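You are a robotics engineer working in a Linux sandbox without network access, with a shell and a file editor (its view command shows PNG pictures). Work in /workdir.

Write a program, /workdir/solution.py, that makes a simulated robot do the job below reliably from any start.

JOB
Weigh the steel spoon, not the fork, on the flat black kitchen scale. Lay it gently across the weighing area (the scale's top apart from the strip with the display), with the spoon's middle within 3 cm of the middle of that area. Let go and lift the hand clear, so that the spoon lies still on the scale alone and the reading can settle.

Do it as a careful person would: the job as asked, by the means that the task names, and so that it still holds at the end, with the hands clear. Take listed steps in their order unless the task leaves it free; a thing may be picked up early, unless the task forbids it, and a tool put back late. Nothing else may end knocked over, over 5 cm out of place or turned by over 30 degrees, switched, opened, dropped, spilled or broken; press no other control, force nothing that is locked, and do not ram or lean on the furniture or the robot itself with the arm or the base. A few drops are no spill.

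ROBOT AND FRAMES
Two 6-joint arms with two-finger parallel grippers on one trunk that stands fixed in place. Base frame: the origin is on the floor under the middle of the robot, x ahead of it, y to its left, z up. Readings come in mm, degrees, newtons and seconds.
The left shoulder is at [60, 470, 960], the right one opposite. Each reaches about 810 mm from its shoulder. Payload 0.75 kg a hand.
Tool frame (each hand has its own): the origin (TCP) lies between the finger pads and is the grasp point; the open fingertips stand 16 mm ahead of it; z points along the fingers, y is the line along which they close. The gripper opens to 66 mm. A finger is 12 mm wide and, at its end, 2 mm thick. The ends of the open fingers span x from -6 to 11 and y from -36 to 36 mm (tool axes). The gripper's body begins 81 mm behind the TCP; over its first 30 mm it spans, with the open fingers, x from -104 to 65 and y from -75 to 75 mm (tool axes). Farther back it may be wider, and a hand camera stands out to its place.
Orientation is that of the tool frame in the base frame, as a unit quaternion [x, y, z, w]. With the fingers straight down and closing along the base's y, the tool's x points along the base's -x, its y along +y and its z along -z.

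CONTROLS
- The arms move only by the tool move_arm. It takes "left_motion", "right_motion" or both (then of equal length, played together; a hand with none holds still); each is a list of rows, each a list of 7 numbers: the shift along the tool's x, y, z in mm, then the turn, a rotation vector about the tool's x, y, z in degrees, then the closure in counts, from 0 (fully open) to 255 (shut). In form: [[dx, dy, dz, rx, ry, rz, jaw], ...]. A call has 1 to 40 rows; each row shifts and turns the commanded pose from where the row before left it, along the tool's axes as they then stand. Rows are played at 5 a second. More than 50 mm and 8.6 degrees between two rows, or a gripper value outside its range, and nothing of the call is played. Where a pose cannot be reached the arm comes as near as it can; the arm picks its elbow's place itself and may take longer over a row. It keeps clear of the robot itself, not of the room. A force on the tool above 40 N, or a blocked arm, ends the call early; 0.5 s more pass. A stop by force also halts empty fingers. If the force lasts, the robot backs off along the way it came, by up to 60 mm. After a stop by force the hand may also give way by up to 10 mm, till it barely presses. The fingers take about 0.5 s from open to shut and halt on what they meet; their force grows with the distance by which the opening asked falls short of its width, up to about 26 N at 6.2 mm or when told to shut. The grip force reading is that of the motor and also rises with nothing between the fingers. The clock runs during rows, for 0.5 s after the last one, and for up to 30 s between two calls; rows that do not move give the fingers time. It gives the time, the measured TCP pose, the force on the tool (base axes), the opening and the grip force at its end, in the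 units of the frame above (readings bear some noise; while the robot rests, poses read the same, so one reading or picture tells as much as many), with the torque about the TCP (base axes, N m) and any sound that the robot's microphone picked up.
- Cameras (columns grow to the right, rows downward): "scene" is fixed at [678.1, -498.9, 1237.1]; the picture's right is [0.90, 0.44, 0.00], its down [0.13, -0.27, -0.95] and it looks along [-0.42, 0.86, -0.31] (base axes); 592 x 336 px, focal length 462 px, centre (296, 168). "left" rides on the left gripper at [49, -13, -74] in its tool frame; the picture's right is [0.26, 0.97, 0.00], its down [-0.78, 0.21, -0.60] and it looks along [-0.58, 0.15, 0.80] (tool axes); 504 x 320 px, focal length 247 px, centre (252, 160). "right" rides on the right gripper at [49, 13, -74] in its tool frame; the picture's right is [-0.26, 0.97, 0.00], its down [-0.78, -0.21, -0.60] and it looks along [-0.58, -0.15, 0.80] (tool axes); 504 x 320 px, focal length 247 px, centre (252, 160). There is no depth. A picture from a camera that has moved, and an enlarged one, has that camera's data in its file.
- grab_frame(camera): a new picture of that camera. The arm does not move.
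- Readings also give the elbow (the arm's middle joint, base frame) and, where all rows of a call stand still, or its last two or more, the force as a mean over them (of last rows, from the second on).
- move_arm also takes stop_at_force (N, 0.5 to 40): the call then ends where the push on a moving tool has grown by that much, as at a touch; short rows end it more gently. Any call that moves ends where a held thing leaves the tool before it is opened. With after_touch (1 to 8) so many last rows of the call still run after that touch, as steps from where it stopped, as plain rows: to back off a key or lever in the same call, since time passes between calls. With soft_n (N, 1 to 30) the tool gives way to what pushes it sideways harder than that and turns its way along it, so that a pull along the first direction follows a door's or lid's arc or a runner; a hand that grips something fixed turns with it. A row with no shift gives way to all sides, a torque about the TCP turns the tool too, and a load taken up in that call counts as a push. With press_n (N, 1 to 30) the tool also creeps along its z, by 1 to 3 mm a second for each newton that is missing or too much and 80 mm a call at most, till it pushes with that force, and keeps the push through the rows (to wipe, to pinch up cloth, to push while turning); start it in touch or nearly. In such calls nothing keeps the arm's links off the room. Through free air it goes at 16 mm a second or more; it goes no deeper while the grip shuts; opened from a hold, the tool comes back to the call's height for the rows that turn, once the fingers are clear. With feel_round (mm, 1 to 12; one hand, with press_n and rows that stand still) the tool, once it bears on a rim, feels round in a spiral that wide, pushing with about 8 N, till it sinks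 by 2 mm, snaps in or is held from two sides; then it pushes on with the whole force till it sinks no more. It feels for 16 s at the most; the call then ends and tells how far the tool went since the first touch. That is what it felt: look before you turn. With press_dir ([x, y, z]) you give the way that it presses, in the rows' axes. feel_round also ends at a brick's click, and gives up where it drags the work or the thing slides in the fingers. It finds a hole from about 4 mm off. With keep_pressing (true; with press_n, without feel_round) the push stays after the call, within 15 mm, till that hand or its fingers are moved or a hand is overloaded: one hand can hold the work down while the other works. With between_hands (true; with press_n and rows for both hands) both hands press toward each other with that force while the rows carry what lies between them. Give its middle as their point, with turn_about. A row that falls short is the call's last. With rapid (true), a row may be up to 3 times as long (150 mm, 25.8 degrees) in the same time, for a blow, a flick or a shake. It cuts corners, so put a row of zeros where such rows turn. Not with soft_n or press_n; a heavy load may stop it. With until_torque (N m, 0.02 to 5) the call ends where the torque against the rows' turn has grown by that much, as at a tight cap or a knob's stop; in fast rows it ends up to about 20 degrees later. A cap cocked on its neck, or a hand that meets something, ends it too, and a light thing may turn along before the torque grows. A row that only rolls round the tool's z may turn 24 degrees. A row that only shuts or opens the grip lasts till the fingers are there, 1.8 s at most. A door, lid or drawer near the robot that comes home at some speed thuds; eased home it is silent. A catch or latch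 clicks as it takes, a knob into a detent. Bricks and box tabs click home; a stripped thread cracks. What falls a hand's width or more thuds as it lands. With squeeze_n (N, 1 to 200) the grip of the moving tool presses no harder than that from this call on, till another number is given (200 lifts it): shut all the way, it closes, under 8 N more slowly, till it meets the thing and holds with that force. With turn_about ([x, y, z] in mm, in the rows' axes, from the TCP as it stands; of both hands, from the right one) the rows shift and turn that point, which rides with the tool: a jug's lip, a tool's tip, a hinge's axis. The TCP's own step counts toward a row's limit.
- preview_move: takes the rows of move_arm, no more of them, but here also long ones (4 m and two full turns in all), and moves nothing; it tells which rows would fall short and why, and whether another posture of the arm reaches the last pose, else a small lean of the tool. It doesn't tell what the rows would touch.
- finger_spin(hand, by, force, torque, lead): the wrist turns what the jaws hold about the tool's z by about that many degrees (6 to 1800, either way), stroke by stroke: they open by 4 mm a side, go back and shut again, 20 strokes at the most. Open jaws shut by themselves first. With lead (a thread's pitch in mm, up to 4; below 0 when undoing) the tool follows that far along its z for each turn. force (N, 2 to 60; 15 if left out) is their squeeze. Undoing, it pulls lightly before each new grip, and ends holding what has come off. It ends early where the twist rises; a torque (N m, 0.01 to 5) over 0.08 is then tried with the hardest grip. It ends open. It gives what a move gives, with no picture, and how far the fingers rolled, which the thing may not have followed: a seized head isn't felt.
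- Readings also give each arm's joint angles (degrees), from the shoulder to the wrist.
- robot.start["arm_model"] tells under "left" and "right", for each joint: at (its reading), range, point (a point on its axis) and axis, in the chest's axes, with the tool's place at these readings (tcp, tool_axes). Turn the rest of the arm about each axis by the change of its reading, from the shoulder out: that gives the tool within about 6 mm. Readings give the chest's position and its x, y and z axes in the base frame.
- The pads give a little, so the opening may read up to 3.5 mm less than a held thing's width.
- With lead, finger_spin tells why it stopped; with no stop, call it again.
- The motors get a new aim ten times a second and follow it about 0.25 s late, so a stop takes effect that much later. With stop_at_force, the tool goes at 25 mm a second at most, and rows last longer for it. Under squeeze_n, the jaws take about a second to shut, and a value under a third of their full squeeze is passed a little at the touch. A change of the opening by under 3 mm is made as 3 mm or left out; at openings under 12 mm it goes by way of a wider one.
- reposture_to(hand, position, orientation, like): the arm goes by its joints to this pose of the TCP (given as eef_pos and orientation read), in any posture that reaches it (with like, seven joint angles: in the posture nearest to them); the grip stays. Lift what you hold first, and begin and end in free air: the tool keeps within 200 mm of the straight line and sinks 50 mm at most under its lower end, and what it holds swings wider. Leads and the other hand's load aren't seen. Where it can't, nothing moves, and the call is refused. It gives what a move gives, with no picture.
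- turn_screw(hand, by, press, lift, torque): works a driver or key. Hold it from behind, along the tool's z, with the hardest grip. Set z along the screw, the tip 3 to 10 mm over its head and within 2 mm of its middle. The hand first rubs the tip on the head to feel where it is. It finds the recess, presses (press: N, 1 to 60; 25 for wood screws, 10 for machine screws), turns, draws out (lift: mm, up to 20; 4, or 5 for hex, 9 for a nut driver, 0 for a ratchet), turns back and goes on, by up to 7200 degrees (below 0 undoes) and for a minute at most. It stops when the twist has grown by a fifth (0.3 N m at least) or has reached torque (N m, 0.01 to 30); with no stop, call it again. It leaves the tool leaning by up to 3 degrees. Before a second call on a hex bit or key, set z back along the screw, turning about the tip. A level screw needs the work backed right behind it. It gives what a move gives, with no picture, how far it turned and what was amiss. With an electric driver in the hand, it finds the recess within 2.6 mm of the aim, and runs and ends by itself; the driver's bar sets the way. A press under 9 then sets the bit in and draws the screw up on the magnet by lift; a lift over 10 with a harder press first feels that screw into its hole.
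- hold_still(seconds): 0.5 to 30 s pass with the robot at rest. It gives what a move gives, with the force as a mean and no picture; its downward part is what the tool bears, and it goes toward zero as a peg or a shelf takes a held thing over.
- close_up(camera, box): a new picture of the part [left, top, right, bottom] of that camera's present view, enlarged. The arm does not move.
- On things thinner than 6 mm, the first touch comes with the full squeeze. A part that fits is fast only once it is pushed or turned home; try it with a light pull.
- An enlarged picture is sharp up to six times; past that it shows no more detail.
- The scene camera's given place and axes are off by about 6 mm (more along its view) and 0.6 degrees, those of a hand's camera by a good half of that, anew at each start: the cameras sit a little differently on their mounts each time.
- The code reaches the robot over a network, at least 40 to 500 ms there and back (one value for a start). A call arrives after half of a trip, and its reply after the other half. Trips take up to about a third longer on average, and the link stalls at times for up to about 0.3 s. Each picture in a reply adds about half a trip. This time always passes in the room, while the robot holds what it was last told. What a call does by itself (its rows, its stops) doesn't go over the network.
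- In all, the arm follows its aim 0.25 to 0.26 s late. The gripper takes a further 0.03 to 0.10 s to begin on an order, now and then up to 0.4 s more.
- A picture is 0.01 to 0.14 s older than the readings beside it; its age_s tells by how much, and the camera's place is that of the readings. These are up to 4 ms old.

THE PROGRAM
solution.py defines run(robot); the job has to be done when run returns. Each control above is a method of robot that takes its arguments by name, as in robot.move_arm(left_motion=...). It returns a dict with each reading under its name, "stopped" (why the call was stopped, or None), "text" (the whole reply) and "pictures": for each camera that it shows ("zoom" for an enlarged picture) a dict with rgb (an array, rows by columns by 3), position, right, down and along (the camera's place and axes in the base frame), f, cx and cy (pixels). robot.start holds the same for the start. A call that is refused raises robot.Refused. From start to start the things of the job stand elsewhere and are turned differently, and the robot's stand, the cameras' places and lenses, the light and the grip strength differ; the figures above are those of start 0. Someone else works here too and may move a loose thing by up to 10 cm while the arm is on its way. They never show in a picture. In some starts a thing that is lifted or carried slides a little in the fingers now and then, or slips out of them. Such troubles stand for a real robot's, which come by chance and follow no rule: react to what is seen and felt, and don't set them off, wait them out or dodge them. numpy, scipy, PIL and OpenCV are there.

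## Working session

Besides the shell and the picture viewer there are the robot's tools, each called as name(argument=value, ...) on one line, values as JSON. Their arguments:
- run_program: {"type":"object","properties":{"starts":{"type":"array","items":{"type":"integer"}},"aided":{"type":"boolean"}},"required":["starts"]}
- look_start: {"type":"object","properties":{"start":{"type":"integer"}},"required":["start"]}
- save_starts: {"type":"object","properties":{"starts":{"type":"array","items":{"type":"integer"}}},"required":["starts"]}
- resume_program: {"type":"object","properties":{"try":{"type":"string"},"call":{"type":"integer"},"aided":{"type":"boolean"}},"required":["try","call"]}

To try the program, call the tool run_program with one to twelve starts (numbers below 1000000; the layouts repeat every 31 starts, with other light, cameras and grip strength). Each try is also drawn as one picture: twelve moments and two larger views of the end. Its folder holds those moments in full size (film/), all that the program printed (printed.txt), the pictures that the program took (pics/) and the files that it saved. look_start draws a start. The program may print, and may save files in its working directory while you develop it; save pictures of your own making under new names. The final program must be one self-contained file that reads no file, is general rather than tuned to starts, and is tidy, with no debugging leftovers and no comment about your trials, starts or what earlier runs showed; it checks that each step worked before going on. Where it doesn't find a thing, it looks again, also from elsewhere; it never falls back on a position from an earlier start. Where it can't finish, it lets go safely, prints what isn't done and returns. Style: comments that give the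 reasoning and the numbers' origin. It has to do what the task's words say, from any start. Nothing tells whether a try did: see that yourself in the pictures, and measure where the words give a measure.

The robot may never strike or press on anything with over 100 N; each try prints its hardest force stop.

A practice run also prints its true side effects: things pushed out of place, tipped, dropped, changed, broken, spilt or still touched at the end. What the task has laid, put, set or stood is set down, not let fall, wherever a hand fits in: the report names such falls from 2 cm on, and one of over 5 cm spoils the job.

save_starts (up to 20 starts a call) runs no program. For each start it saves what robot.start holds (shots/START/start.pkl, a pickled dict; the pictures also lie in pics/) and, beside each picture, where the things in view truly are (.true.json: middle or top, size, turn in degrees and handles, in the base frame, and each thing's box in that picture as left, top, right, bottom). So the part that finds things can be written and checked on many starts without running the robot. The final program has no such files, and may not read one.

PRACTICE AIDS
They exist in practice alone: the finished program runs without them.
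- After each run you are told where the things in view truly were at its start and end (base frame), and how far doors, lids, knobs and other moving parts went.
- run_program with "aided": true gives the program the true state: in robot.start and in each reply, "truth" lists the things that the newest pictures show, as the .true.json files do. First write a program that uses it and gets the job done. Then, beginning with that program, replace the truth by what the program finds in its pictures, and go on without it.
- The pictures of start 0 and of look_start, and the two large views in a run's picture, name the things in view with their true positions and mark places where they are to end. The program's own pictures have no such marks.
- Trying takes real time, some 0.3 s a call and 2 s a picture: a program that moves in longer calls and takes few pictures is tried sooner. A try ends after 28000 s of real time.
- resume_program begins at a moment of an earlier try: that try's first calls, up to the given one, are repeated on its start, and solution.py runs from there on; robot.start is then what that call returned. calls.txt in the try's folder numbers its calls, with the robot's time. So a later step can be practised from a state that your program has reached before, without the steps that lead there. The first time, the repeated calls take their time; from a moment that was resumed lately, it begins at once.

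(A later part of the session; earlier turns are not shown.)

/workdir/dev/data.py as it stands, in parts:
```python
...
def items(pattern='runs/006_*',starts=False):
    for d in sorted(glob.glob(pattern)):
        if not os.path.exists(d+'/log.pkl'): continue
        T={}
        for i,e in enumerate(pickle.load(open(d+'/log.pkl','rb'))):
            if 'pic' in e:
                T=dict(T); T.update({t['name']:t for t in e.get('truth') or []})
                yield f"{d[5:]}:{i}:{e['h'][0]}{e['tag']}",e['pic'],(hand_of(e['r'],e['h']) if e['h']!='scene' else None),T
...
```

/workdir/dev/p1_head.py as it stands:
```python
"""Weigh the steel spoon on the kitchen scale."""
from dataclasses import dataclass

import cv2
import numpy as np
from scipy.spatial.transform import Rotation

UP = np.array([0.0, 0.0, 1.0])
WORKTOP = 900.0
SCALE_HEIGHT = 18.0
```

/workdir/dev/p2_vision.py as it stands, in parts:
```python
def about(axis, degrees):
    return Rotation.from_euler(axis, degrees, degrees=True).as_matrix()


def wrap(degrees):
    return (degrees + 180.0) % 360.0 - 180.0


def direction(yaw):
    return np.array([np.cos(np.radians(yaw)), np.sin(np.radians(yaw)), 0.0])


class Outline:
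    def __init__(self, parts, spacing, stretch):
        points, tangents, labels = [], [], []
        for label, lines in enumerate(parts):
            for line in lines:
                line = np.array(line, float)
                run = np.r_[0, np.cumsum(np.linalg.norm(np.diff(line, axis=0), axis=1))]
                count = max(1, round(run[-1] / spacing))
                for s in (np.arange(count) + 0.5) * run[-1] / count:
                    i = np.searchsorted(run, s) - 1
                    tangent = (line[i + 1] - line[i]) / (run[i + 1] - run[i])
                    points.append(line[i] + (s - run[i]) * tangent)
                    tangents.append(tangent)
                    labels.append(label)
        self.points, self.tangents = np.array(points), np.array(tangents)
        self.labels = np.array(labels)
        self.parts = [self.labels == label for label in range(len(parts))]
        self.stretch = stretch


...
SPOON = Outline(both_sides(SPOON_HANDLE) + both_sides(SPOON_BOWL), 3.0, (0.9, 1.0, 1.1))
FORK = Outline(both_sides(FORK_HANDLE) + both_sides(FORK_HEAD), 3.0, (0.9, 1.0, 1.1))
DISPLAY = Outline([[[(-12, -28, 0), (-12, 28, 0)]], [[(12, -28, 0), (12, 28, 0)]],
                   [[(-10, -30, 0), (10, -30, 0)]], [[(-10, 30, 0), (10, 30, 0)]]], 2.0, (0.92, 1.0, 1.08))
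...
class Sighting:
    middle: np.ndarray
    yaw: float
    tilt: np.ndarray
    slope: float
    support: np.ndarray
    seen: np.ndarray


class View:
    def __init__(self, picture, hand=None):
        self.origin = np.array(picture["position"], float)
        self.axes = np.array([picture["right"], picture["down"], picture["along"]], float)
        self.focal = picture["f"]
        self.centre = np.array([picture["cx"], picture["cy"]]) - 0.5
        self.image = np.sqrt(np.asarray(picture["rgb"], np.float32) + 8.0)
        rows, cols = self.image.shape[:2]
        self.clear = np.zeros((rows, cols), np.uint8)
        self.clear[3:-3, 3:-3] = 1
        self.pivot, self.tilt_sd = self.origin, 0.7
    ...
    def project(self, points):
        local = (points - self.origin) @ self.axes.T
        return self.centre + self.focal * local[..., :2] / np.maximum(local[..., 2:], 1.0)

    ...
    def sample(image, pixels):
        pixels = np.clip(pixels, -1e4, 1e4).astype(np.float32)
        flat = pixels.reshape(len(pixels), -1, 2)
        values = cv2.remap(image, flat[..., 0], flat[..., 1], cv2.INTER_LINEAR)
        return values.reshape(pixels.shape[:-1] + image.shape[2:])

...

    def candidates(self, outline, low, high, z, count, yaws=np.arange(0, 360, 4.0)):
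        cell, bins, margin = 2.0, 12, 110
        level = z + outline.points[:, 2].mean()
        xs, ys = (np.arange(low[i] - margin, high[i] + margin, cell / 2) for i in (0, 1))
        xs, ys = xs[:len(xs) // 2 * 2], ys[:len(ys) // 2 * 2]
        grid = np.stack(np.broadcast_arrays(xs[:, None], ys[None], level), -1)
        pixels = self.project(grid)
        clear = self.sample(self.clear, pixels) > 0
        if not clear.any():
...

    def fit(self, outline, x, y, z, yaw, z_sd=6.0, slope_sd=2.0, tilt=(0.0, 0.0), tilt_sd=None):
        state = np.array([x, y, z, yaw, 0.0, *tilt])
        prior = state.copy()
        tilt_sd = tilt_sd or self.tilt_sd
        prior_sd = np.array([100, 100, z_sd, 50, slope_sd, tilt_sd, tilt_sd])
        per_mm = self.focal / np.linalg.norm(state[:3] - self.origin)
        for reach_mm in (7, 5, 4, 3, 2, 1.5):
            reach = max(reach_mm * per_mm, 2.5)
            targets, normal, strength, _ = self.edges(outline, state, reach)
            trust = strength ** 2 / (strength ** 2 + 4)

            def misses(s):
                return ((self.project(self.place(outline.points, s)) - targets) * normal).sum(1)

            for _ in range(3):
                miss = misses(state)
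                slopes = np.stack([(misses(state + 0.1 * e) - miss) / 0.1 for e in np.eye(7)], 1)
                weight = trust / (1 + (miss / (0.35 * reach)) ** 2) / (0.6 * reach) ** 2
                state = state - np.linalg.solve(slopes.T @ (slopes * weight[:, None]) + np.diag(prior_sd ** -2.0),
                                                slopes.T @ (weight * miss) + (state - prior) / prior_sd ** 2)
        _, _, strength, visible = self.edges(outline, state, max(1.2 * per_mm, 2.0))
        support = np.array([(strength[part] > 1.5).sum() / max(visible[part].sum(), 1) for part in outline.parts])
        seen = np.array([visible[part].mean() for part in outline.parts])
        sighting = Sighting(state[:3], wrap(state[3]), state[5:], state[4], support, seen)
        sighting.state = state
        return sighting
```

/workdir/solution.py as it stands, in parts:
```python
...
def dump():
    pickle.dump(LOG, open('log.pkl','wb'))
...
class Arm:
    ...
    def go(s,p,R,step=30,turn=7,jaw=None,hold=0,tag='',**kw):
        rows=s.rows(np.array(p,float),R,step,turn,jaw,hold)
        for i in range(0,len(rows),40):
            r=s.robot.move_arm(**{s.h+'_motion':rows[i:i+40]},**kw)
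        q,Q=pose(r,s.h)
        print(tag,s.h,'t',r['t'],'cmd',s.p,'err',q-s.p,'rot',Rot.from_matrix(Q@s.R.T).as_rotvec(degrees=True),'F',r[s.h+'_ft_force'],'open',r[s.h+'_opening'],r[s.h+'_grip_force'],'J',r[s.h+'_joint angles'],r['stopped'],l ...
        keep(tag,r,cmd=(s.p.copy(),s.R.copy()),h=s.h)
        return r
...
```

View /workdir/dev/m.png

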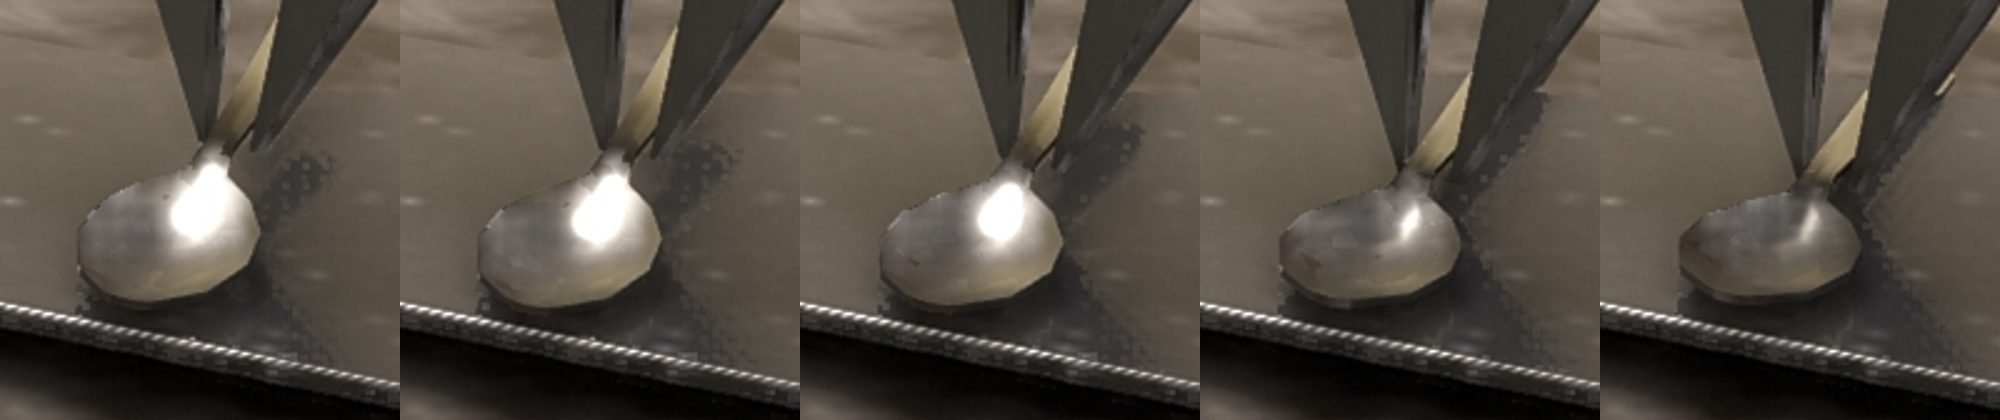

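```bash
cd /workdir; python3 - <<'E'
s=open('dev/p2_vision.py').read()
s=s.replace('''    support: np.ndarray
    seen: np.ndarray
''','''    support: np.ndarray
    seen: np.ndarray
    detail: float

    def at(self, ahead, aside=0.0, up=0.0):
        return self.middle + about("z", self.yaw) @ [ahead, aside, up]

    def around(self, points):
        return self.middle + np.asarray(points, float) @ about("z", self.yaw).T

    @property
    def merit(self):
        return float(self.support.min() + np.mean(self.support * self.seen))
''')
s=s.replace('''        sighting = Sighting(state[:3], wrap(state[3]), state[5:], state[4], support, seen)
        sighting.state = state
        return sighting
''','''        cross = self.project(self.place(np.array([[0.0, 0, 0], [1, 0, 0], [0, 1, 0]]), state))
        detail = np.linalg.svd(cross[1:] - cross[0], compute_uv=False)[-1]
        return Sighting(state[:3], wrap(state[3]), state[5:], state[4], support, seen, detail)

    def shades(self, sighting, points):
        state = [*sighting.middle, sighting.yaw, sighting.slope, *sighting.tilt]
        pixels = self.project(self.place(np.c_[points, np.zeros(len(points))], state))
        return self.sample(self.image, pixels).mean(1)[self.sample(self.clear, pixels) > 0]

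    def is_display(self, sighting):
        rim = DISPLAY.points[:, :2]
        inside, outside = self.shades(sighting, rim * [0.85, 0.93]), self.shades(sighting, rim * [1.3, 1.12])
        field = self.shades(sighting, patch(8, 24))
        if min(len(inside), len(outside), len(field)) < 20:
            return False
        paper = np.median(inside)
        return (np.percentile(inside, 20) > 1.05 * np.percentile(outside, 70)
                and 0.03 < np.mean(field < 0.85 * paper) < 0.6)

    def search(self, outline, z, centre=None, radius=45.0, yaws=None, **priors):
        low, high = AREA if centre is None else (centre[:2] - radius, centre[:2] + radius)
        if yaws is None:
            yaws = np.arange(-90, 90, 6.0) if outline is DISPLAY else np.arange(0, 360, 4.0)
        found = []
        for x, y, yaw in self.candidates(outline, low, high, z, 8 if centre is None else 4, yaws):
            sighting = self.fit(outline, x, y, z, yaw, **priors)
            if (sighting.support.min() >= 0.55 and sighting.support.mean() >= 0.75 and sighting.seen.mean() >= 0.45
                    and sighting.detail >= 0.3 and abs(sighting.middle[2] - z) < 30
                    and (outline is not DISPLAY or self.is_display(sighting))):
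                found.append(sighting)
        distinct = []
        for sighting in sorted(found, key=lambda s: -s.merit):
            if all(np.linalg.norm(sighting.middle - other.middle) > 25 for other in distinct):
                distinct.append(sighting)
        return distinct
''')
s=s.replace("count, yaws=np.arange(0, 360, 4.0)):","count, yaws):")
s=s.replace("z_sd=6.0, slope_sd=2.0","z_sd=8.0, slope_sd=2.0")
s=s.replace('''class Outline:''','''def patch(half_x, half_y):
    return np.mgrid[-half_x:half_x + 0.5, -half_y:half_y + 0.5].reshape(2, -1).T


class Outline:''')
open('dev/p2_vision.py','w').write(s)
E
cat >> dev/p1_head.py <<'E'
AREA = (np.array([220.0, -520.0]), np.array([740.0, 560.0]))
E
cat > dev/p3_arm.py <<'E'


SIDES = ("left", "right")
HAND_DOWN = np.diag([-1.0, 1.0, -1.0])
HAND_LENGTH, ARM_LINK, STRETCH = 200.0, 303.0, 595.0
PINCH = 7.0
OPEN, AJAR, SHUT = 0, 139, 255
LEANS = np.array([(pitch, roll) for pitch in range(0, 36, 5) for roll in range(-12, 13, 4)], float)


class Setback(Exception):
    pass


def hand_axes(heading, pitch=0.0, roll=0.0):
    angles = np.stack(np.broadcast_arrays(heading, roll, np.negative(pitch)), -1)
    return Rotation.from_euler("ZXY", angles, degrees=True).as_matrix() @ HAND_DOWN


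class Arm:
    def __init__(self, rig, side):
        self.rig, self.side = rig, side
        start = rig.robot.start
        chest = np.array(start["chest axes"], float)
        self.shoulder = np.array(start["chest position"]) + np.array(start["arm_model"][side]["point"][1]) @ chest
        self.jaw = OPEN
        self.mount = start["pictures"][side], self.position, self.axes

    @property
    def position(self):
        return np.array(self.rig.reading[self.side + "_eef_pos"], float)

    @property
    def axes(self):
        return Rotation.from_quat(self.rig.reading[self.side + "_orientation"]).as_matrix()

    @property
    def opening(self):
        return self.rig.reading[self.side + "_opening"]

    @property
    def pinch(self):
        return self.position + PINCH * self.axes[:, 2]

    @property
    def angles(self):
        heading, roll, pitch = Rotation.from_matrix(self.axes @ HAND_DOWN).as_euler("ZXY", degrees=True)
        return np.array([heading, -pitch, roll])

    def bearing(self, point):
        return np.degrees(np.arctan2(point[1] - self.shoulder[1], point[0] - self.shoulder[0]))

    def strain(self, pinch, fingers):
        wrist = pinch - (HAND_LENGTH + PINCH) * fingers - self.shoulder
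        span = np.linalg.norm(wrist, axis=-1)
        level = np.linalg.norm(wrist[..., :2], axis=-1)
        slope = np.arctan2(wrist[..., 2], level) - np.arccos(np.minimum(span / (2 * ARM_LINK), 1))
        cos_bend = np.cos(slope) * (wrist[..., :2] * fingers[..., :2]).sum(-1) / level + np.sin(slope) * fingers[..., 2]
        bend = np.degrees(np.arccos(np.clip(cos_bend, -1, 1)))
        fits = (span < STRETCH) & (level > 150) & (bend > 15) & (bend < 118)
        return np.where(fits, (np.maximum(span - 555, 0) / 35) ** 2, np.inf)

    def play(self, rows):
        reply = self.rig.robot.move_arm(**{self.side + "_motion": [[float(v) for v in row[:6]] + [int(row[6])] for row in rows]})
        self.rig.reading = reply
        if reply["stopped"]:
            raise Setback(f"the {self.side} arm was stopped: {reply['stopped']}")

    def move(self, pinch, angles=None, step=35.0, within=None):
        for _ in range(4 if within else 1):
            start, start_angles = self.pinch, self.angles
            angles = start_angles if angles is None else np.array(angles, float)
            count = int(max(np.linalg.norm(pinch - start) / step, np.linalg.norm(angles - start_angles) / (step / 5))) + 1
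            share = np.linspace(0, 1, count + 1)[:, None]
            axes = hand_axes(*(start_angles + share * (angles - start_angles)).T)
            tcp = start + share * (pinch - start) - PINCH * axes[:, :, 2]
            rows = [[*(a.T @ shift), *Rotation.from_matrix(a.T @ b).as_rotvec(degrees=True), self.jaw]
                    for a, b, shift in zip(axes, axes[1:], np.diff(tcp, axis=0))]
            rows.append([0] * 6 + [self.jaw])
            for first in range(0, len(rows), 40):
                self.play(rows[first:first + 40])
            if within and np.linalg.norm(pinch - self.pinch) < within:
                break

    def grip(self, jaw, rows=1):
        steps = np.linspace(self.jaw, jaw, rows + 1)[1:]
        self.jaw = jaw
        self.play([[0] * 6 + [value] for value in (*steps, jaw, jaw)])

    def rise_to(self, z):
        if self.pinch[2] < z - 10:
            self.move(np.r_[self.pinch[:2], z], step=20.0)

    def touch_down(self, lowest, step, lag_limit):
        aim = self.pinch[:2]
        heights = [self.pinch[2]]
        while heights[-1] > lowest and len(heights) < 40:
            drift = np.clip(0.3 * (aim - self.pinch[:2]), -0.5, 0.5)
            self.move(self.pinch + [*drift, -step])
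            heights.append(self.pinch[2])
            for back in (2, 3):
                if len(heights) > back + 1 and back * step - (heights[-1 - back] - heights[-1]) > lag_limit:
                    return True
        return False

    def view(self, picture=None):
        picture = picture or self.rig.robot.grab_frame(camera=self.side)["pictures"][self.side]
        return View(picture, (self.position, self.axes, self.opening))

    def clearance(self, points, pinches, axes, opening):
        picture, position, own_axes = self.mount
        view = View(picture, (position, own_axes, opening))
        room = cv2.distanceTransform(view.clear, cv2.DIST_L2, 3)
        local = np.einsum("nji,npj->npi", axes, points[None] - (pinches - PINCH * axes[:, :, 2])[:, None])
        return view.sample(room, view.project(position + local @ own_axes.T)).min(1)

    def viewpoint(self, points):
        middle = (points.min(0) + points.max(0)) / 2
        heading, pitch, distance, ahead = (a.ravel() for a in np.meshgrid(
            self.bearing(middle) + np.arange(-45, 46, 15.0), np.arange(0, 41, 5.0), [260, 300, 340, 380, 430], [0.25, 0.35, 0.45, 0.55]))
        axes = hand_axes(heading, pitch)
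        picture, position, own_axes = self.mount
        eye = own_axes.T @ (picture["position"] - position)
        sight = np.stack([-ahead, np.full_like(ahead, -eye[1] / 110), np.sqrt(1 - ahead ** 2)], 1)
        pinches = middle - np.einsum("nij,nj->ni", axes, eye + sight * distance[:, None] - [0, 0, PINCH])
        room = self.clearance(points, pinches, axes, 66.0)
        cost = (self.strain(pinches, axes[:, :, 2]) + np.maximum(22 - room, 0) / 8 + (distance - 260) / 120
                + (pitch / 25) ** 2 + np.abs(heading - self.angles[0]) / 150)
        cost[(pinches[:, 2] < WORKTOP + 90) | (pinches[:, 2] > WORKTOP + 270)] = np.inf
        best = np.argmin(cost)
        return cost[best], pinches[best], (heading[best], pitch[best], 0.0)

    def park(self):
        spot = self.shoulder + [270, -np.sign(self.shoulder[1]) * 60, 160]
        if np.linalg.norm(self.pinch - spot) > 40:
            self.rise_to(WORKTOP + 100)
            self.move(spot, (self.bearing(spot), 0, 0))
E
cat > dev/p4_job.py <<'E'


GOAL_BEHIND_DISPLAY = 104.0
SCALE_TOP = np.array([(x, y, 0.0) for x in (-24, 196) for y in (-85, 85)])
TARE_BUTTON = np.array([0.0, -55.0])
GRASP_AHEAD, GRASP_HEIGHT = 10.0, 10.0
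HOVER, CARRY = 28.0, 40.0
GOOD_ENOUGH = 16.0
SCAN = [(x, y) for x in (430, 590) for y in (0, 220, -220, 440, -420)]


@dataclass
class Plan:
    arm: Arm
    flip: float
    pitch: float
    roll: float
    spot: np.ndarray = None
    heading: float = 0.0


class Job:
    def __init__(self, robot):
        self.robot, self.reading = robot, robot.start
        self.arms = [Arm(self, side) for side in SIDES]
        self.arm = None
        self.holding = False
        self.last_seen = {}

    def use(self, arm):
        if arm is not self.arm:
            for other in self.arms:
                if other is not arm:
                    other.park()
        self.arm = arm

    def look_at(self, points):
        options = [(arm.viewpoint(points), arm) for arm in self.arms]
        (cost, pinch, angles), arm = min(options, key=lambda o: o[0][0] + 1.5 * (o[1] is not (self.arm or o[1])))
        if not np.isfinite(cost):
            return None
        self.use(arm)
        arm.rise_to(WORKTOP + 90)
        arm.jaw = OPEN
        arm.move(pinch, angles)
        if arm.opening < 60:
            arm.grip(OPEN)
        return arm.view()

    def close_up(self, camera, view, points):
        pixels = view.project(points)
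        size = np.array(view.clear.shape[::-1])
        half = size / 2 * np.clip((np.ptp(pixels, axis=0) / size).max() * 1.35, 0.25, 1.0)
        centre = np.clip((pixels.min(0) + pixels.max(0)) / 2, half, size - half)
        box = [int(v) for v in (*(centre - half), *(centre + half))]
        return self.robot.close_up(camera=camera, box=box)["pictures"]["zoom"]

    def scene_hints(self, outline, z):
        view = View(self.robot.grab_frame(camera="scene")["pictures"]["scene"])
        grid = np.array([(x, y, z) for x in np.linspace(300, 660, 4) for y in np.linspace(-250, 480, 6)])
        pixels = view.project(grid)
        inside = ((pixels > 0) & (pixels < view.clear.shape[::-1])).all(1)
        if inside.sum() >= 3:
            view = View(self.close_up("scene", view, grid[inside]))
        return view.search(outline, z)[:2]

    def places(self, outline, z):
        if outline in self.last_seen:
            yield self.extent(outline, self.last_seen[outline])
        for hint in self.scene_hints(outline, z):
            yield self.extent(outline, hint)
        for x, y in SCAN:
            yield np.array([(x + dx, y + dy, z) for dx in (-70, 70) for dy in (-70, 70)], float)

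    @staticmethod
    def extent(outline, sighting):
        points = outline.points[::4]
        if outline is DISPLAY:
            points = np.r_[points, [(0, -64, 0), (0, 64, 0)]]
        return sighting.around(points)

    def confirm(self, outline, view, sighting):
        state = [*sighting.middle, sighting.yaw, sighting.slope, *sighting.tilt]
        points = np.r_[outline.points, [(0, -64, 0), (0, 64, 0)]] if outline is DISPLAY else outline.points
        zoom = self.arm.view(self.close_up(self.arm.side, view, view.place(points, state)))
        found = zoom.search(outline, sighting.middle[2], sighting.middle, 25.0, sighting.yaw + np.arange(-8, 9, 4.0), tilt=sighting.tilt)
        if not found or found[0].seen.min() < 0.6:
            return None
        best = found[0]
        if outline is DISPLAY:
            marks = [zoom.shades(best, patch(6, 6) + side * TARE_BUTTON) for side in (1, -1)]
            if min(map(len, marks)) > 100 and np.ptp(marks[1]) > 2 * np.ptp(marks[0]):
                best.yaw = wrap(best.yaw + 180)
            return best
        rival = zoom.search(FORK if outline is SPOON else SPOON, best.middle[2], best.middle, 15.0,
                            best.yaw + np.arange(-4, 5, 4.0), tilt=best.tilt)
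        return best if not rival or rival[0].merit < best.merit else None

    def find(self, outline, z):
        for place in self.places(outline, z):
            queue = [(place, True)]
            while queue:
                points, first = queue.pop(0)
                view = self.look_at(points)
                for sighting in view.search(outline, z)[:3] if view else []:
                    if sighting.seen.min() >= 0.7 and sighting.detail >= 0.4:
                        confirmed = self.confirm(outline, view, sighting)
                        if confirmed:
                            self.last_seen[outline] = confirmed
                            return confirmed
                    if first:
                        queue.append((self.extent(outline, sighting), False))
        return None

    @staticmethod
    def lean_cost(arm, point, heading, lift):
        fingers = hand_axes(heading, *LEANS.T)[:, :, 2]
        strain = arm.strain(point + lift * UP, fingers)
        return strain if abs(wrap(heading - arm.bearing(point))) <= 100 else strain + np.inf

    def lay_costs(self, arm, scale, flip):
        goal = scale.at(GOAL_BEHIND_DISPLAY, up=GRASP_HEIGHT)
        turns = np.array([side + skew for side in (-90, 90) for skew in (0, -20, 20, -40, 40)])
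        headings = wrap(scale.yaw + turns)
        costs = np.array([self.lean_cost(arm, goal + GRASP_AHEAD * direction(heading + flip), heading, CARRY - SCALE_HEIGHT)
                          + abs(abs(turn) - 90) / 10 for heading, turn in zip(headings, turns)])
        return costs.min(0), headings[costs.argmin(0)]

    def direct_plan(self, middle, yaw, scale):
        grasp = middle + GRASP_AHEAD * direction(yaw) + GRASP_HEIGHT * UP
        best = np.inf, None
        for arm in self.arms:
            for flip in (0.0, 180.0):
                lay, headings = self.lay_costs(arm, scale, flip)
                cost = self.lean_cost(arm, grasp, wrap(yaw + flip), HOVER) + lay + LEAN_COST
                k = np.argmin(cost)
                if cost[k] < best[0]:
                    best = cost[k], Plan(arm, flip, *LEANS[k], heading=headings[k])
        return best

    def relay_plan(self, spoon, scale, fork):
        taken = np.r_[spoon.around(SPOON.points), scale.around(SCALE_TOP), fork.around(FORK.points)][:, :2]
        low, high = taken.min(0) - 5, taken.max(0) + 5
        grasp = spoon.at(GRASP_AHEAD, up=GRASP_HEIGHT)
        best = np.inf, None
        for x in np.arange(low[0] + 20, high[0], 15.0):
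            for y in np.arange(low[1] + 20, high[1], 15.0):
                for turn in (0, -25, 25):
                    middle, yaw = np.array([x, y, spoon.middle[2]]), wrap(spoon.yaw + turn)
                    shape = middle + SPOON.points[::3] @ about("z", yaw).T
                    on_scale = ((shape - scale.at(86)) @ about("z", scale.yaw))[:, :2]
                    to_fork = np.linalg.norm(shape[:, None, :2] - fork.around(FORK.points[::3])[None, :, :2], axis=2)
                    if ((shape[:, :2] < low).any() or (shape[:, :2] > high).any() or to_fork.min() < 30
                            or (np.abs(on_scale) < [110 + 25, 85 + 25]).all(1).any()):
                        continue
                    onward, second = self.direct_plan(middle, yaw, scale)
                    spot = middle + GRASP_AHEAD * direction(yaw) + GRASP_HEIGHT * UP
                    for arm in self.arms if second else []:
                        for flip in (0.0, 180.0):
                            cost = (self.lean_cost(arm, grasp, wrap(spoon.yaw + flip), HOVER) + LEAN_COST + onward
                                    + self.lean_cost(arm, spot, wrap(yaw + flip), HOVER) + abs(turn) / 50)
                            k = np.argmin(cost)
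                            if cost[k] < best[0]:
                                best = cost[k], Plan(arm, flip, *LEANS[k], spot=spot, heading=wrap(yaw + flip))
        return best

    def plan(self, spoon, scale):
        _, plan = self.direct_plan(spoon.middle, spoon.yaw, scale)
        if plan is None:
            fork = self.find(FORK, WORKTOP)
            if fork is None:
                raise Setback("the fork, which the spoon has to pass, was not found")
            _, plan = self.relay_plan(spoon, scale, fork)
        if plan is None:
            raise Setback("no hand can bring the spoon to the scale")
        return plan

    def sight_spoon(self, spoon):
        found = self.arm.view().search(SPOON, spoon.middle[2], spoon.middle, 45.0, spoon.yaw + np.arange(-16, 17, 4.0),
                                       tilt=spoon.tilt, slope_sd=3.0)
        if not found:
            raise Setback("the spoon is no longer under the hand")
        self.last_seen[SPOON] = found[0]
        return found[0]

    def pick_up(self, spoon, plan):
        arm = plan.arm
        if arm is not self.arm:
            spoon.tilt = np.zeros(2)
        self.use(arm)

        def above(height):
            return spoon.at(GRASP_AHEAD, up=GRASP_HEIGHT + height), (wrap(spoon.yaw + plan.flip), plan.pitch, plan.roll)

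        arm.jaw = OPEN
        arm.move(*above(HOVER + 20), step=25.0)
        for _ in range(4):
            spoon = self.sight_spoon(spoon)
            pinch, angles = above(HOVER)
            miss = (pinch - arm.pinch) @ about("z", spoon.yaw)
            if arm.jaw == AJAR and (np.abs(miss) < [5, 3, 8]).all() and abs(wrap(angles[0] - arm.angles[0])) < 3:
                break
            arm.jaw = AJAR if np.linalg.norm(miss[:2]) < 25 else OPEN
            arm.move(pinch, angles, step=12.0, within=2.5)
        else:
            raise Setback("the hand could not be lined up with the spoon")
        arm.move(*above(12), step=5.0)
        if not arm.touch_down(above(-16)[0][2], 2.5, 4.0):
            raise Setback("the fingertips found nothing to stand on beside the spoon")
        touch = arm.pinch
        self.note("touch", touch=touch, want=above(0)[0], spoon=spoon)
        arm.move(touch + 5 * UP)
        arm.grip(SHUT, rows=5)
        self.note("shut")
        self.holding = True
        self.check_hold()
        arm.move(touch + CARRY * UP, step=8.0, within=4.0)
        self.check_hold()
        self.note("lifted")
        return touch[2] - spoon.middle[2], spoon

    def note(self, *a, **k):
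        pass

    def check_hold(self):
        if not 3.5 < self.arm.opening < 17:
            self.holding = self.arm.opening > 3.5
            raise Setback(f"the fingers are {self.arm.opening:.1f} mm apart, so they do not hold the spoon's neck")

    def carry(self, pinch, angles):
        arm = self.arm
        start, start_angles = arm.pinch, arm.angles
        legs = int(np.linalg.norm(pinch - start) / 70) + 1
        for share in np.arange(1, legs + 1) / legs:
            waypoint = np.r_[(start + share * (pinch - start))[:2], pinch[2]]
            arm.move(waypoint, start_angles + share * (np.array(angles) - start_angles), step=15.0)
            self.check_hold()

    def sight_scale(self, scale, angles, height):
        arm = self.arm
        offsets = np.array([(x, y) for x in range(-40, 1, 10) for y in range(-60, 61, 10)], float)
        pinches = np.array([np.r_[scale.at(GOAL_BEHIND_DISPLAY + x, y)[:2], height] for x, y in offsets])
        axes = np.repeat(hand_axes(*angles)[None], len(pinches), 0)
        room = arm.clearance(scale.around(DISPLAY.points[::4]), pinches, axes, arm.opening)
        cost = np.minimum(arm.strain(pinches, axes[:, :, 2]), 99) + np.maximum(20 - room, 0) / 4 + np.linalg.norm(offsets, axis=1) / 40
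        self.carry(pinches[np.argmin(cost)], angles)
        found = arm.view().search(DISPLAY, scale.middle[2], scale.middle, 110.0, scale.yaw + np.arange(-42, 43, 6.0), slope_sd=0.1)
        return found[0] if found else None

    def set_down(self, spot, angles):
        arm = self.arm
        arm.move(spot + 10 * UP, angles, step=5.0, within=3.0)
        self.check_hold()
        touched = arm.touch_down(spot[2] - 10, 1.5, 2.0)
        self.note("down", touched=touched, spot=spot)
        if not touched:
            raise Setback("nothing bears the spoon where it should lie")
        self.let_go()

    def let_go(self):
        arm = self.arm
        arm.move(arm.pinch + 3 * UP)
        arm.jaw = int(255 * (1 - (arm.opening - 3) / 66))
        arm.grip(AJAR, rows=4)
        self.holding = False
        arm.move(arm.pinch + 50 * UP, step=8.0)

    def lay_on_scale(self, scale, plan, spoon, stand):
        turn = plan.heading - scale.yaw
        on_scale = self.is_over(scale, spoon.middle)
        top = spoon.middle[2] + stand + (0 if on_scale else SCALE_HEIGHT)
        height = top + CARRY - SCALE_HEIGHT
        angles = (plan.heading, plan.pitch, plan.roll)
        seen = self.sight_scale(scale, angles, height)
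        if seen is None:
            for hint in self.scene_hints(DISPLAY, WORKTOP + SCALE_HEIGHT):
                hint.middle[2], hint.yaw = scale.middle[2], scale.yaw + (hint.yaw - scale.yaw + 90) % 180 - 90
                seen = seen or self.sight_scale(hint, angles, height)
        if seen is None:
            raise Setback("the scale is no longer where it was")
        self.last_seen[DISPLAY] = seen
        angles = (wrap(seen.yaw + turn), plan.pitch, plan.roll)
        spot = seen.at(GOAL_BEHIND_DISPLAY) + GRASP_AHEAD * direction(angles[0] + plan.flip)
        self.carry(np.r_[spot[:2], height], angles)
        self.note("over", scale=seen, top=top)
        self.set_down(np.r_[spot[:2], top], angles)

    @staticmethod
    def is_over(scale, point):
        return (np.abs((point - scale.at(86)) @ about("z", scale.yaw))[:2] < [110, 85]).all()

    def offset_on_scale(self):
        scale = self.last_seen[DISPLAY]
        lying = [(GOAL_BEHIND_DISPLAY + x, y, 5) for x in (-20, 20) for y in (-92, 0, 92)]
        view = self.look_at(scale.around(np.r_[DISPLAY.points[::6], lying]))
        if view is None:
            return None
        found = view.search(DISPLAY, scale.middle[2], scale.middle, 110.0, scale.yaw + np.arange(-42, 43, 6.0), slope_sd=0.1)
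        scale = found and self.confirm(DISPLAY, view, found[0])
        if not scale:
            return None
        self.last_seen[DISPLAY] = scale
        goal = scale.at(GOAL_BEHIND_DISPLAY)
        for sighting in view.search(SPOON, goal[2], goal, 70.0, tilt=scale.tilt, tilt_sd=0.1, z_sd=1.0):
            if self.confirm(SPOON, view, sighting):
                self.last_seen[SPOON] = sighting
                return np.linalg.norm((sighting.middle - goal)[:2])
        return None

    def attempt(self):
        scale = self.find(DISPLAY, WORKTOP + SCALE_HEIGHT)
        if scale is None:
            raise Setback("the scale was not found")
        spoon = self.find(SPOON, WORKTOP)
        if spoon is None:
            raise Setback("the spoon was not found")
        plan = self.plan(spoon, scale)
        self.note("plan", plan=plan, spoon=spoon, scale=scale)
        stand, spoon = self.pick_up(spoon, plan)
        if plan.spot is not None:
            spot = np.r_[plan.spot[:2], spoon.middle[2] + stand]
            angles = (plan.heading, plan.pitch, plan.roll)
            self.carry(spot + HOVER * UP, angles)
            self.set_down(spot, angles)
            spoon.yaw = wrap(plan.heading + plan.flip)
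            spoon.middle = np.r_[(spot - GRASP_AHEAD * direction(spoon.yaw))[:2], spoon.middle[2]]
            return None
        self.lay_on_scale(scale, plan, spoon, stand)
        return self.offset_on_scale()

    def recover(self):
        arm = self.arm
        if self.holding and arm.opening > 3.5:
            arm.touch_down(WORKTOP - 10, 2.5, 4.0)
            self.let_go()
        elif arm.jaw == SHUT:
            arm.grip(AJAR)
        self.holding = False
        arm.rise_to(WORKTOP + 90)


LEAN_COST = (LEANS[:, 0] / 30) ** 2 + (LEANS[:, 1] / 10) ** 2


def run(robot):
    job = Job(robot)
    for _ in range(6):
        try:
            offset = job.attempt()
        except Setback as setback:
            print("Setback:", setback)
            job.recover()
            continue
        if offset is not None and offset < GOOD_ENOUGH:
            print(f"Done: the spoon lies on the scale, {offset:.0f} mm from the middle of the weighing area.")
            return
    print("Not done")
E
cat > dev/p9_debug.py <<'E'


import pickle, time, traceback
np.set_printoptions(precision=1, suppress=True, linewidth=220)
_LOG, _TXT = [], []
_run = run
def _say(*a):
    _TXT.append(" ".join(str(x) for x in a))
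class _Spy:
    def __init__(s, robot):
        s._r = robot; s.start = robot.start; s.Refused = robot.Refused; s.last = robot.start; s.n = 0
    def __getattr__(s, name):
        f = getattr(s._r, name)
        def call(**k):
            r = f(**k); s.n += 1
            if "left_eef_pos" in r: s.last = {a: b for a, b in r.items() if a != "pictures"}
            if name == "move_arm":
                h = "left" if "left_motion" in k else "right"
                extra = [f"{a}: {r[a]}" for a in r if "reach" in a or "sound" in a or "heard" in a]
                _say(f"  #{s.n} t={r['t']} {h[0]} rows={len(k[h+'_motion'])} p={r[h+'_eef_pos']} F={r[h+'_ft_force']} o={r[h+'_opening']} g={r[h+'_grip_force']}", r["stopped"] or "", *extra)
            for c, p in r.get("pictures", {}).items():
                _LOG.append(dict(tag=f"{s.n}{c[0]}", h=k.get("camera", c), pic=p, r=s.last, truth=r.get("truth")))
            return r
        return call
def _short(v):
    if isinstance(v, Sighting): return f"<{v.middle} yaw {v.yaw:.1f} tilt {v.tilt} sl {v.slope:.1f} sup {(v.support*100).astype(int)} seen {(v.seen*100).astype(int)} d {v.detail:.2f}>"
    if isinstance(v, Plan): return f"<{v.arm.side} flip {v.flip} p {v.pitch} r {v.roll} spot {v.spot} h {v.heading:.0f}>"
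    if isinstance(v, list): return "[" + ", ".join(_short(x) for x in v) + "]"
    if isinstance(v, tuple): return "(" + ", ".join(_short(x) for x in v) + ")"
    return str(v)
_search = View.search
def _s(self, outline, *a, **k):
    r = _search(self, outline, *a, **k)
    _say("search", {id(SPOON): "spoon", id(FORK): "fork", id(DISPLAY): "display"}[id(outline)], f"f={self.focal:.0f}", _short(r)); return r
View.search = _s
def _note(self, tag, **k):
    _say("NOTE", tag, "pinch", self.arm.pinch, "ang", self.arm.angles, "open", self.arm.opening, *[f"{a}={_short(b)}" for a, b in k.items()])
    if _PICS and tag in ("touch", "shut", "lifted", "down"):
        sc = View(self.robot.start["pictures"]["scene"]); p = self.arm.pinch
        self.close_up("scene", sc, p + np.array([(-110, -80, -20), (60, 80, 20), (60, -80, -20), (-110, 80, 20)]))
        if tag != "down": self.robot.grab_frame(camera=self.arm.side)
Job.note = _note
_PICS = True
_print = print
def print(*a):
    _say("PRINT", *a); _print(*a)
def run(robot):
    try:
        _run(_Spy(robot))
    except Exception:
        _say(traceback.format_exc()); _print(traceback.format_exc()[-600:])
    finally:
        pickle.dump(_LOG, open("log.pkl", "wb")); open("trace.txt", "w").write("\n".join(_TXT) + "\n")
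E
cat > dev/build.sh <<'E'
#!/bin/bash
cd /workdir; cat dev/p1_head.py dev/p2_vision.py dev/p3_arm.py dev/p4_job.py > solution.py
for x in "$@"; do cat dev/$x.py >> solution.py; done
python3 -c "import ast;ast.parse(open('solution.py').read())"
E
chmod +x dev/build.sh; dev/build.sh p9_debug
```

```text
(no output)
```

run_program(starts=[0,21])

```text
start 0: the program ran to its end; ended at 333 s after 302 calls; force stops 0; side effects: none; picture: runs/007_start0/film.png
truly, at the start (base frame, mm): dessert spoon middle [465.0, 38.0, 906.0], turned -90.0 degrees; kitchen scale pan top [488.0, 264.0, 918.0], turned -90.0 degrees; kitchen scale tare button middle [384.0, 209.0, 919.0], slid to -0.0 (shut 0.0, open 2.0); kitchen scale middle [470.0, 264.0, 909.0], turned -90.0 degrees; fork middle [560.0, 44.0, 906.0], turned -90.0 degrees
truly, at the end (base frame, mm): dessert spoon middle [491.0, 278.0, 924.0], turned -89.0 degrees; kitchen scale pan top [487.0, 264.0, 918.0], turned -90.0 degrees; kitchen scale middle [469.0, 264.0, 909.0], turned -90.0 degrees; kitchen scale tare button middle [383.0, 209.0, 919.0], slid to -0.0 (shut 0.0, open 2.0); fork middle [560.0, 44.0, 906.0], turned -90.0 degrees; food waste caddy middle [835.0, 285.0, 1008.0], turned -98.0 degrees; caddy lid middle [834.0, 285.0, 1145.0], turned to -0.0 degrees (shut 0.0, open 75.0)
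truly, parts that move: kitchen scale tare button slides from 0 (shut) to 2 (open) mm: -0 at the start, -0 to -0 on the way, -0 at the end; caddy lid turns from 0 (shut) to 75 (open) degrees: -0 at the start, -0 to -0 on the way, -0 at the end
Setback: the spoon is no longer under the hand
Setback: the scale is no longer where it was
Setback: the scale is no longer where it was
Setback: the scale is no longer where it was
Setback: the scale is no longer where it was
Setback: the scale is no longer where it was
Not done

start 21: the program ran to its end; ended at 456 s after 328 calls; force stops 0; side effects: none; picture: runs/007_start21/film.png
truly, at the start (base frame, mm): dessert spoon middle [450.0, -110.0, 906.0], turned -90.0 degrees; kitchen scale pan top [538.0, 98.0, 918.0], turned -90.0 degrees; kitchen scale tare button middle [434.0, 43.0, 919.0], slid to -0.0 (shut 0.0, open 2.0); kitchen scale middle [520.0, 98.0, 909.0], turned -90.0 degrees; fork middle [610.0, -122.0, 906.0], turned -90.0 degrees
truly, at the end (base frame, mm): dessert spoon middle [546.0, 109.0, 924.0], turned -96.0 degrees; kitchen scale pan top [539.0, 105.0, 918.0], turned -95.0 degrees; kitchen scale middle [521.0, 106.0, 909.0], turned -95.0 degrees; kitchen scale tare button middle [431.0, 58.0, 919.0], slid to -0.0 (shut 0.0, open 2.0); fork middle [610.0, -122.0, 906.0], turned -90.0 degrees
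truly, parts that move: kitchen scale tare button slides from 0 (shut) to 2 (open) mm: -0 at the start, -0 to -0 on the way, -0 at the end; caddy lid turns from 0 (shut) to 75 (open) degrees: -0 at the start, -0 to -0 on the way, -0 at the end; end cupboard door turns from 0 (shut) to 105 (open) degrees: 0 at the start, 0 to 0 on the way, 0 at the end
Setback: the spoon was not found
Setback: the left arm was stopped: stopped in row 6 (left hand): the held thing left the tool; the commanded pose is now the measured one
Setback: the scale is no longer where it was
Done: the spoon lies on the scale, 5 mm from the middle of the weighing area.
```

```bash
cd /workdir; head -62 runs/007_start0/trace.txt | cut -c1-260
```

```text
search display f=608 []
  #3 t=2.5 l rows=5 p=[332.4, 409.2, 1123.4] F=[12.3, -3.1, 9.7] o=66.0 g=0.1 
  #4 t=4.2 r rows=5 p=[309.7, 1.4, 1050.1] F=[0.4, -1.1, 4.3] o=66.0 g=0.0 
search display f=247 []
  #6 t=8.2 r rows=13 p=[331.9, -409.0, 1116.4] F=[-2.3, 0.9, -9.6] o=66.0 g=0.2 
  #7 t=10.2 l rows=7 p=[358.2, 212.2, 1081.1] F=[-9.6, 9.5, -6.3] o=66.0 g=0.1 
search display f=247 [<[387.8 266.4 918.3] yaw -0.0 tilt [ 0.1 -0.1] sl 0.0 sup [100 100 100 100] seen [100 100 100 100] d 0.94>]
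search display f=738 [<[387.1 266.5 916.9] yaw 0.2 tilt [ 0.2 -0.5] sl 0.2 sup [100 100 100 100] seen [100 100 100 100] d 2.80>]
search spoon f=613 [<[468.6  43.1 901.3] yaw -90.4 tilt [0.1 0.3] sl 0.3 sup [100 100 100 100] seen [100 100 100 100] d 0.48>]
  #12 t=15.1 l rows=10 p=[403.6, 125.2, 1043.8] F=[-14.2, 14.4, -7.8] o=66.0 g=0.1 
search spoon f=247 [<[465.8  36.8 896.5] yaw -89.0 tilt [ 2.3 -1.1] sl -0.4 sup [100 100 100 100] seen [100 100 100 100] d 0.72>]
search spoon f=552 [<[466.5  36.6 894.5] yaw -89.4 tilt [ 2.1 -1.1] sl 0.2 sup [100 100 100 100] seen [100 100 100 100] d 1.62>]
search fork f=552 []
NOTE plan pinch [ 403.9  124.7 1036.8] ang [-61.1   4.9   0.2] open 66.0 plan=<left flip 0.0 p 20.0 r 4.0 spot None h -90> spoon=<[466.5  36.6 894.5] yaw -89.4 tilt [ 2.1 -1.1] sl 0.2 sup [100 100 100 100] seen [100 100 100 100] d 1.62> scale=<[387.1 266.5 916
  #15 t=18.8 l rows=8 p=[464.7, 28.1, 957.7] F=[-17.7, 15.8, -3.5] o=66.0 g=0.1 
search spoon f=247 []
PRINT Setback: the spoon is no longer under the hand
  #17 t=20.3 l rows=3 p=[465.3, 26.8, 997.7] F=[-21.6, 19.4, -9.0] o=66.0 g=0.0 
  #18 t=23.0 l rows=10 p=[362.3, 298.3, 1078.3] F=[13.5, -8.3, 4.0] o=66.0 g=0.0 
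search display f=247 [<[388.4 268.2 913.6] yaw 0.3 tilt [1.9 0.3] sl 0.0 sup [100 100 100 100] seen [100 100 100 100] d 0.99>]
search display f=512 [<[385.3 265.2 913.9] yaw 0.6 tilt [ 2.9 -0.8] sl 0.3 sup [100 100 100 100] seen [100 100 100 100] d 2.05>]
  #21 t=26.0 l rows=7 p=[423.8, 142.5, 1045.6] F=[-15.0, 13.6, -8.2] o=66.0 g=0.0 
search spoon f=247 [<[465.8 -53.4 896.5] yaw -89.7 tilt [ 2.3 -0.4] sl -0.0 sup [100 100 100 100] seen [100 100 100 100] d 0.48>]
search spoon f=686 [<[464.2 -55.7 893.1] yaw -89.9 tilt [ 2.3 -1.3] sl 0.7 sup [100 100 100 100] seen [100 100 100 100] d 1.35>]
search fork f=686 []
NOTE plan pinch [ 424.1  141.9 1038.6] ang [-76.3   5.2   1.2] open 66.0 plan=<left flip 0.0 p 35.0 r 4.0 spot None h -89> spoon=<[464.2 -55.7 893.1] yaw -89.9 tilt [ 2.3 -1.3] sl 0.7 sup [100 100 100 100] seen [100 100 100 100] d 1.35> scale=<[385.3 265.2 913
  #24 t=30.5 l rows=11 p=[462.8, -60.7, 955.0] F=[-18.0, 20.8, -2.1] o=66.0 g=0.1 
search spoon f=247 [<[457.9 -60.7 889.4] yaw -90.0 tilt [ 1.9 -1.6] sl 0.3 sup [100 100 100 100] seen [ 34  32 100 100] d 2.02>]
  #26 t=32.0 l rows=3 p=[459.1, -68.0, 928.4] F=[8.4, -9.4, 5.1] o=30.0 g=0.0 
  #27 t=33.1 l rows=2 p=[456.7, -66.7, 919.7] F=[17.6, -18.3, 1.9] o=30.0 g=0.1 
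  #28 t=34.3 l rows=3 p=[456.6, -66.5, 921.4] F=[18.5, -20.1, -3.3] o=30.0 g=0.2 
  #29 t=35.4 l rows=2 p=[457.4, -66.7, 934.7] F=[23.1, -24.5, 0.2] o=30.0 g=0.0 
search spoon f=247 [<[458.  -61.9 888.8] yaw -90.2 tilt [ 1.5 -1.1] sl 0.3 sup [100 100 100 100] seen [ 44  41 100  28] d 1.93>]
  #31 t=37.3 l rows=5 p=[457.7, -68.7, 933.1] F=[3.4, -2.9, 0.0] o=30.0 g=0.0 
  #32 t=38.5 l rows=2 p=[457.6, -68.3, 929.1] F=[7.4, -7.0, 1.1] o=30.0 g=0.2 
  #33 t=39.5 l rows=2 p=[458.0, -68.6, 928.3] F=[12.7, -13.9, 3.7] o=30.0 g=0.0 
  #34 t=40.5 l rows=2 p=[458.0, -68.3, 925.8] F=[6.5, -7.2, 2.5] o=30.0 g=0.0 
  #35 t=41.6 l rows=2 p=[458.5, -68.9, 925.0] F=[12.3, -12.2, 3.4] o=30.0 g=0.1 
  #36 t=42.6 l rows=2 p=[458.0, -68.3, 921.3] F=[12.9, -13.3, 3.3] o=30.0 g=0.0 
  #37 t=43.7 l rows=2 p=[458.1, -68.7, 921.2] F=[11.2, -11.8, 2.9] o=30.0 g=0.1 
  #38 t=44.7 l rows=2 p=[458.4, -69.1, 921.4] F=[8.6, -10.1, 3.8] o=30.0 g=0.1 
NOTE touch pinch [458.9 -73.2 915.8] ang [-90.5  36.2   5.2] open 30.0 touch=[458.9 -73.2 915.8] want=[457.9 -71.9 898.8] spoon=<[458.  -61.9 888.8] yaw -90.2 tilt [ 1.5 -1.1] sl 0.3 sup [100 100 100 100] seen [ 44  41 100  28] d 1.93>
  #41 t=46.2 l rows=2 p=[458.1, -69.0, 920.3] F=[2.6, -2.5, -1.6] o=30.0 g=0.0 
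  #42 t=48.6 l rows=7 p=[457.9, -69.1, 920.7] F=[-5.0, 5.5, -0.5] o=10.0 g=24.1 
NOTE shut pinch [458.4 -73.2 915.1] ang [-90.5  36.2   5. ] open 10.0
  #45 t=51.1 l rows=7 p=[457.8, -69.3, 961.9] F=[-14.1, 15.4, -6.9] o=10.0 g=24.3 
NOTE lifted pinch [458.3 -73.4 956.3] ang [-90.6  36.1   5.1] open 10.0
  #48 t=53.4 l rows=6 p=[458.0, -6.7, 945.4] F=[21.1, -21.1, 1.5] o=10.0 g=24.6 
  #49 t=55.2 l rows=6 p=[460.7, 57.1, 964.4] F=[18.0, -15.3, -0.8] o=10.0 g=24.0 
  #50 t=57.0 l rows=6 p=[463.8, 120.1, 963.3] F=[16.9, -11.1, -1.7] o=10.0 g=24.0 
  #51 t=58.9 l rows=6 p=[466.0, 183.5, 963.5] F=[15.7, -8.4, -2.9] o=10.0 g=24.8 
  #52 t=60.7 l rows=6 p=[467.0, 247.4, 961.4] F=[15.7, -5.9, -4.0] o=10.0 g=24.6 
  #53 t=62.6 l rows=6 p=[467.9, 309.0, 962.2] F=[14.3, -2.9, -4.9] o=10.0 g=23.9 
search display f=247 []
search display f=608 []
PRINT Setback: the scale is no longer where it was
  #57 t=64.8 l rows=2 p=[466.2, 309.6, 960.9] F=[11.5, -1.9, -4.1] o=10.0 g=24.5 
  #58 t=65.9 l rows=2 p=[466.3, 309.7, 961.0] F=[12.7, -1.3, -0.1] o=10.0 g=24.2 
  #59 t=66.9 l rows=2 p=[467.3, 310.0, 960.7] F=[9.7, -0.4, -0.1] o=10.0 g=24.2 
  #60 t=68.0 l rows=2 p=[467.3, 310.0, 960.9] F=[4.1, -1.9, -5.3] o=10.0 g=23.9 
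  #61 t=70.0 l rows=6 p=[467.4, 309.9, 961.5] F=[8.1, -2.5, -3.0] o=30.0 g=0.0 
  #62 t=72.3 l rows=8 p=[466.1, 309.6, 1005.1] F=[2.1, -1.9, -9.4] o=30.0 g=0.1 
```

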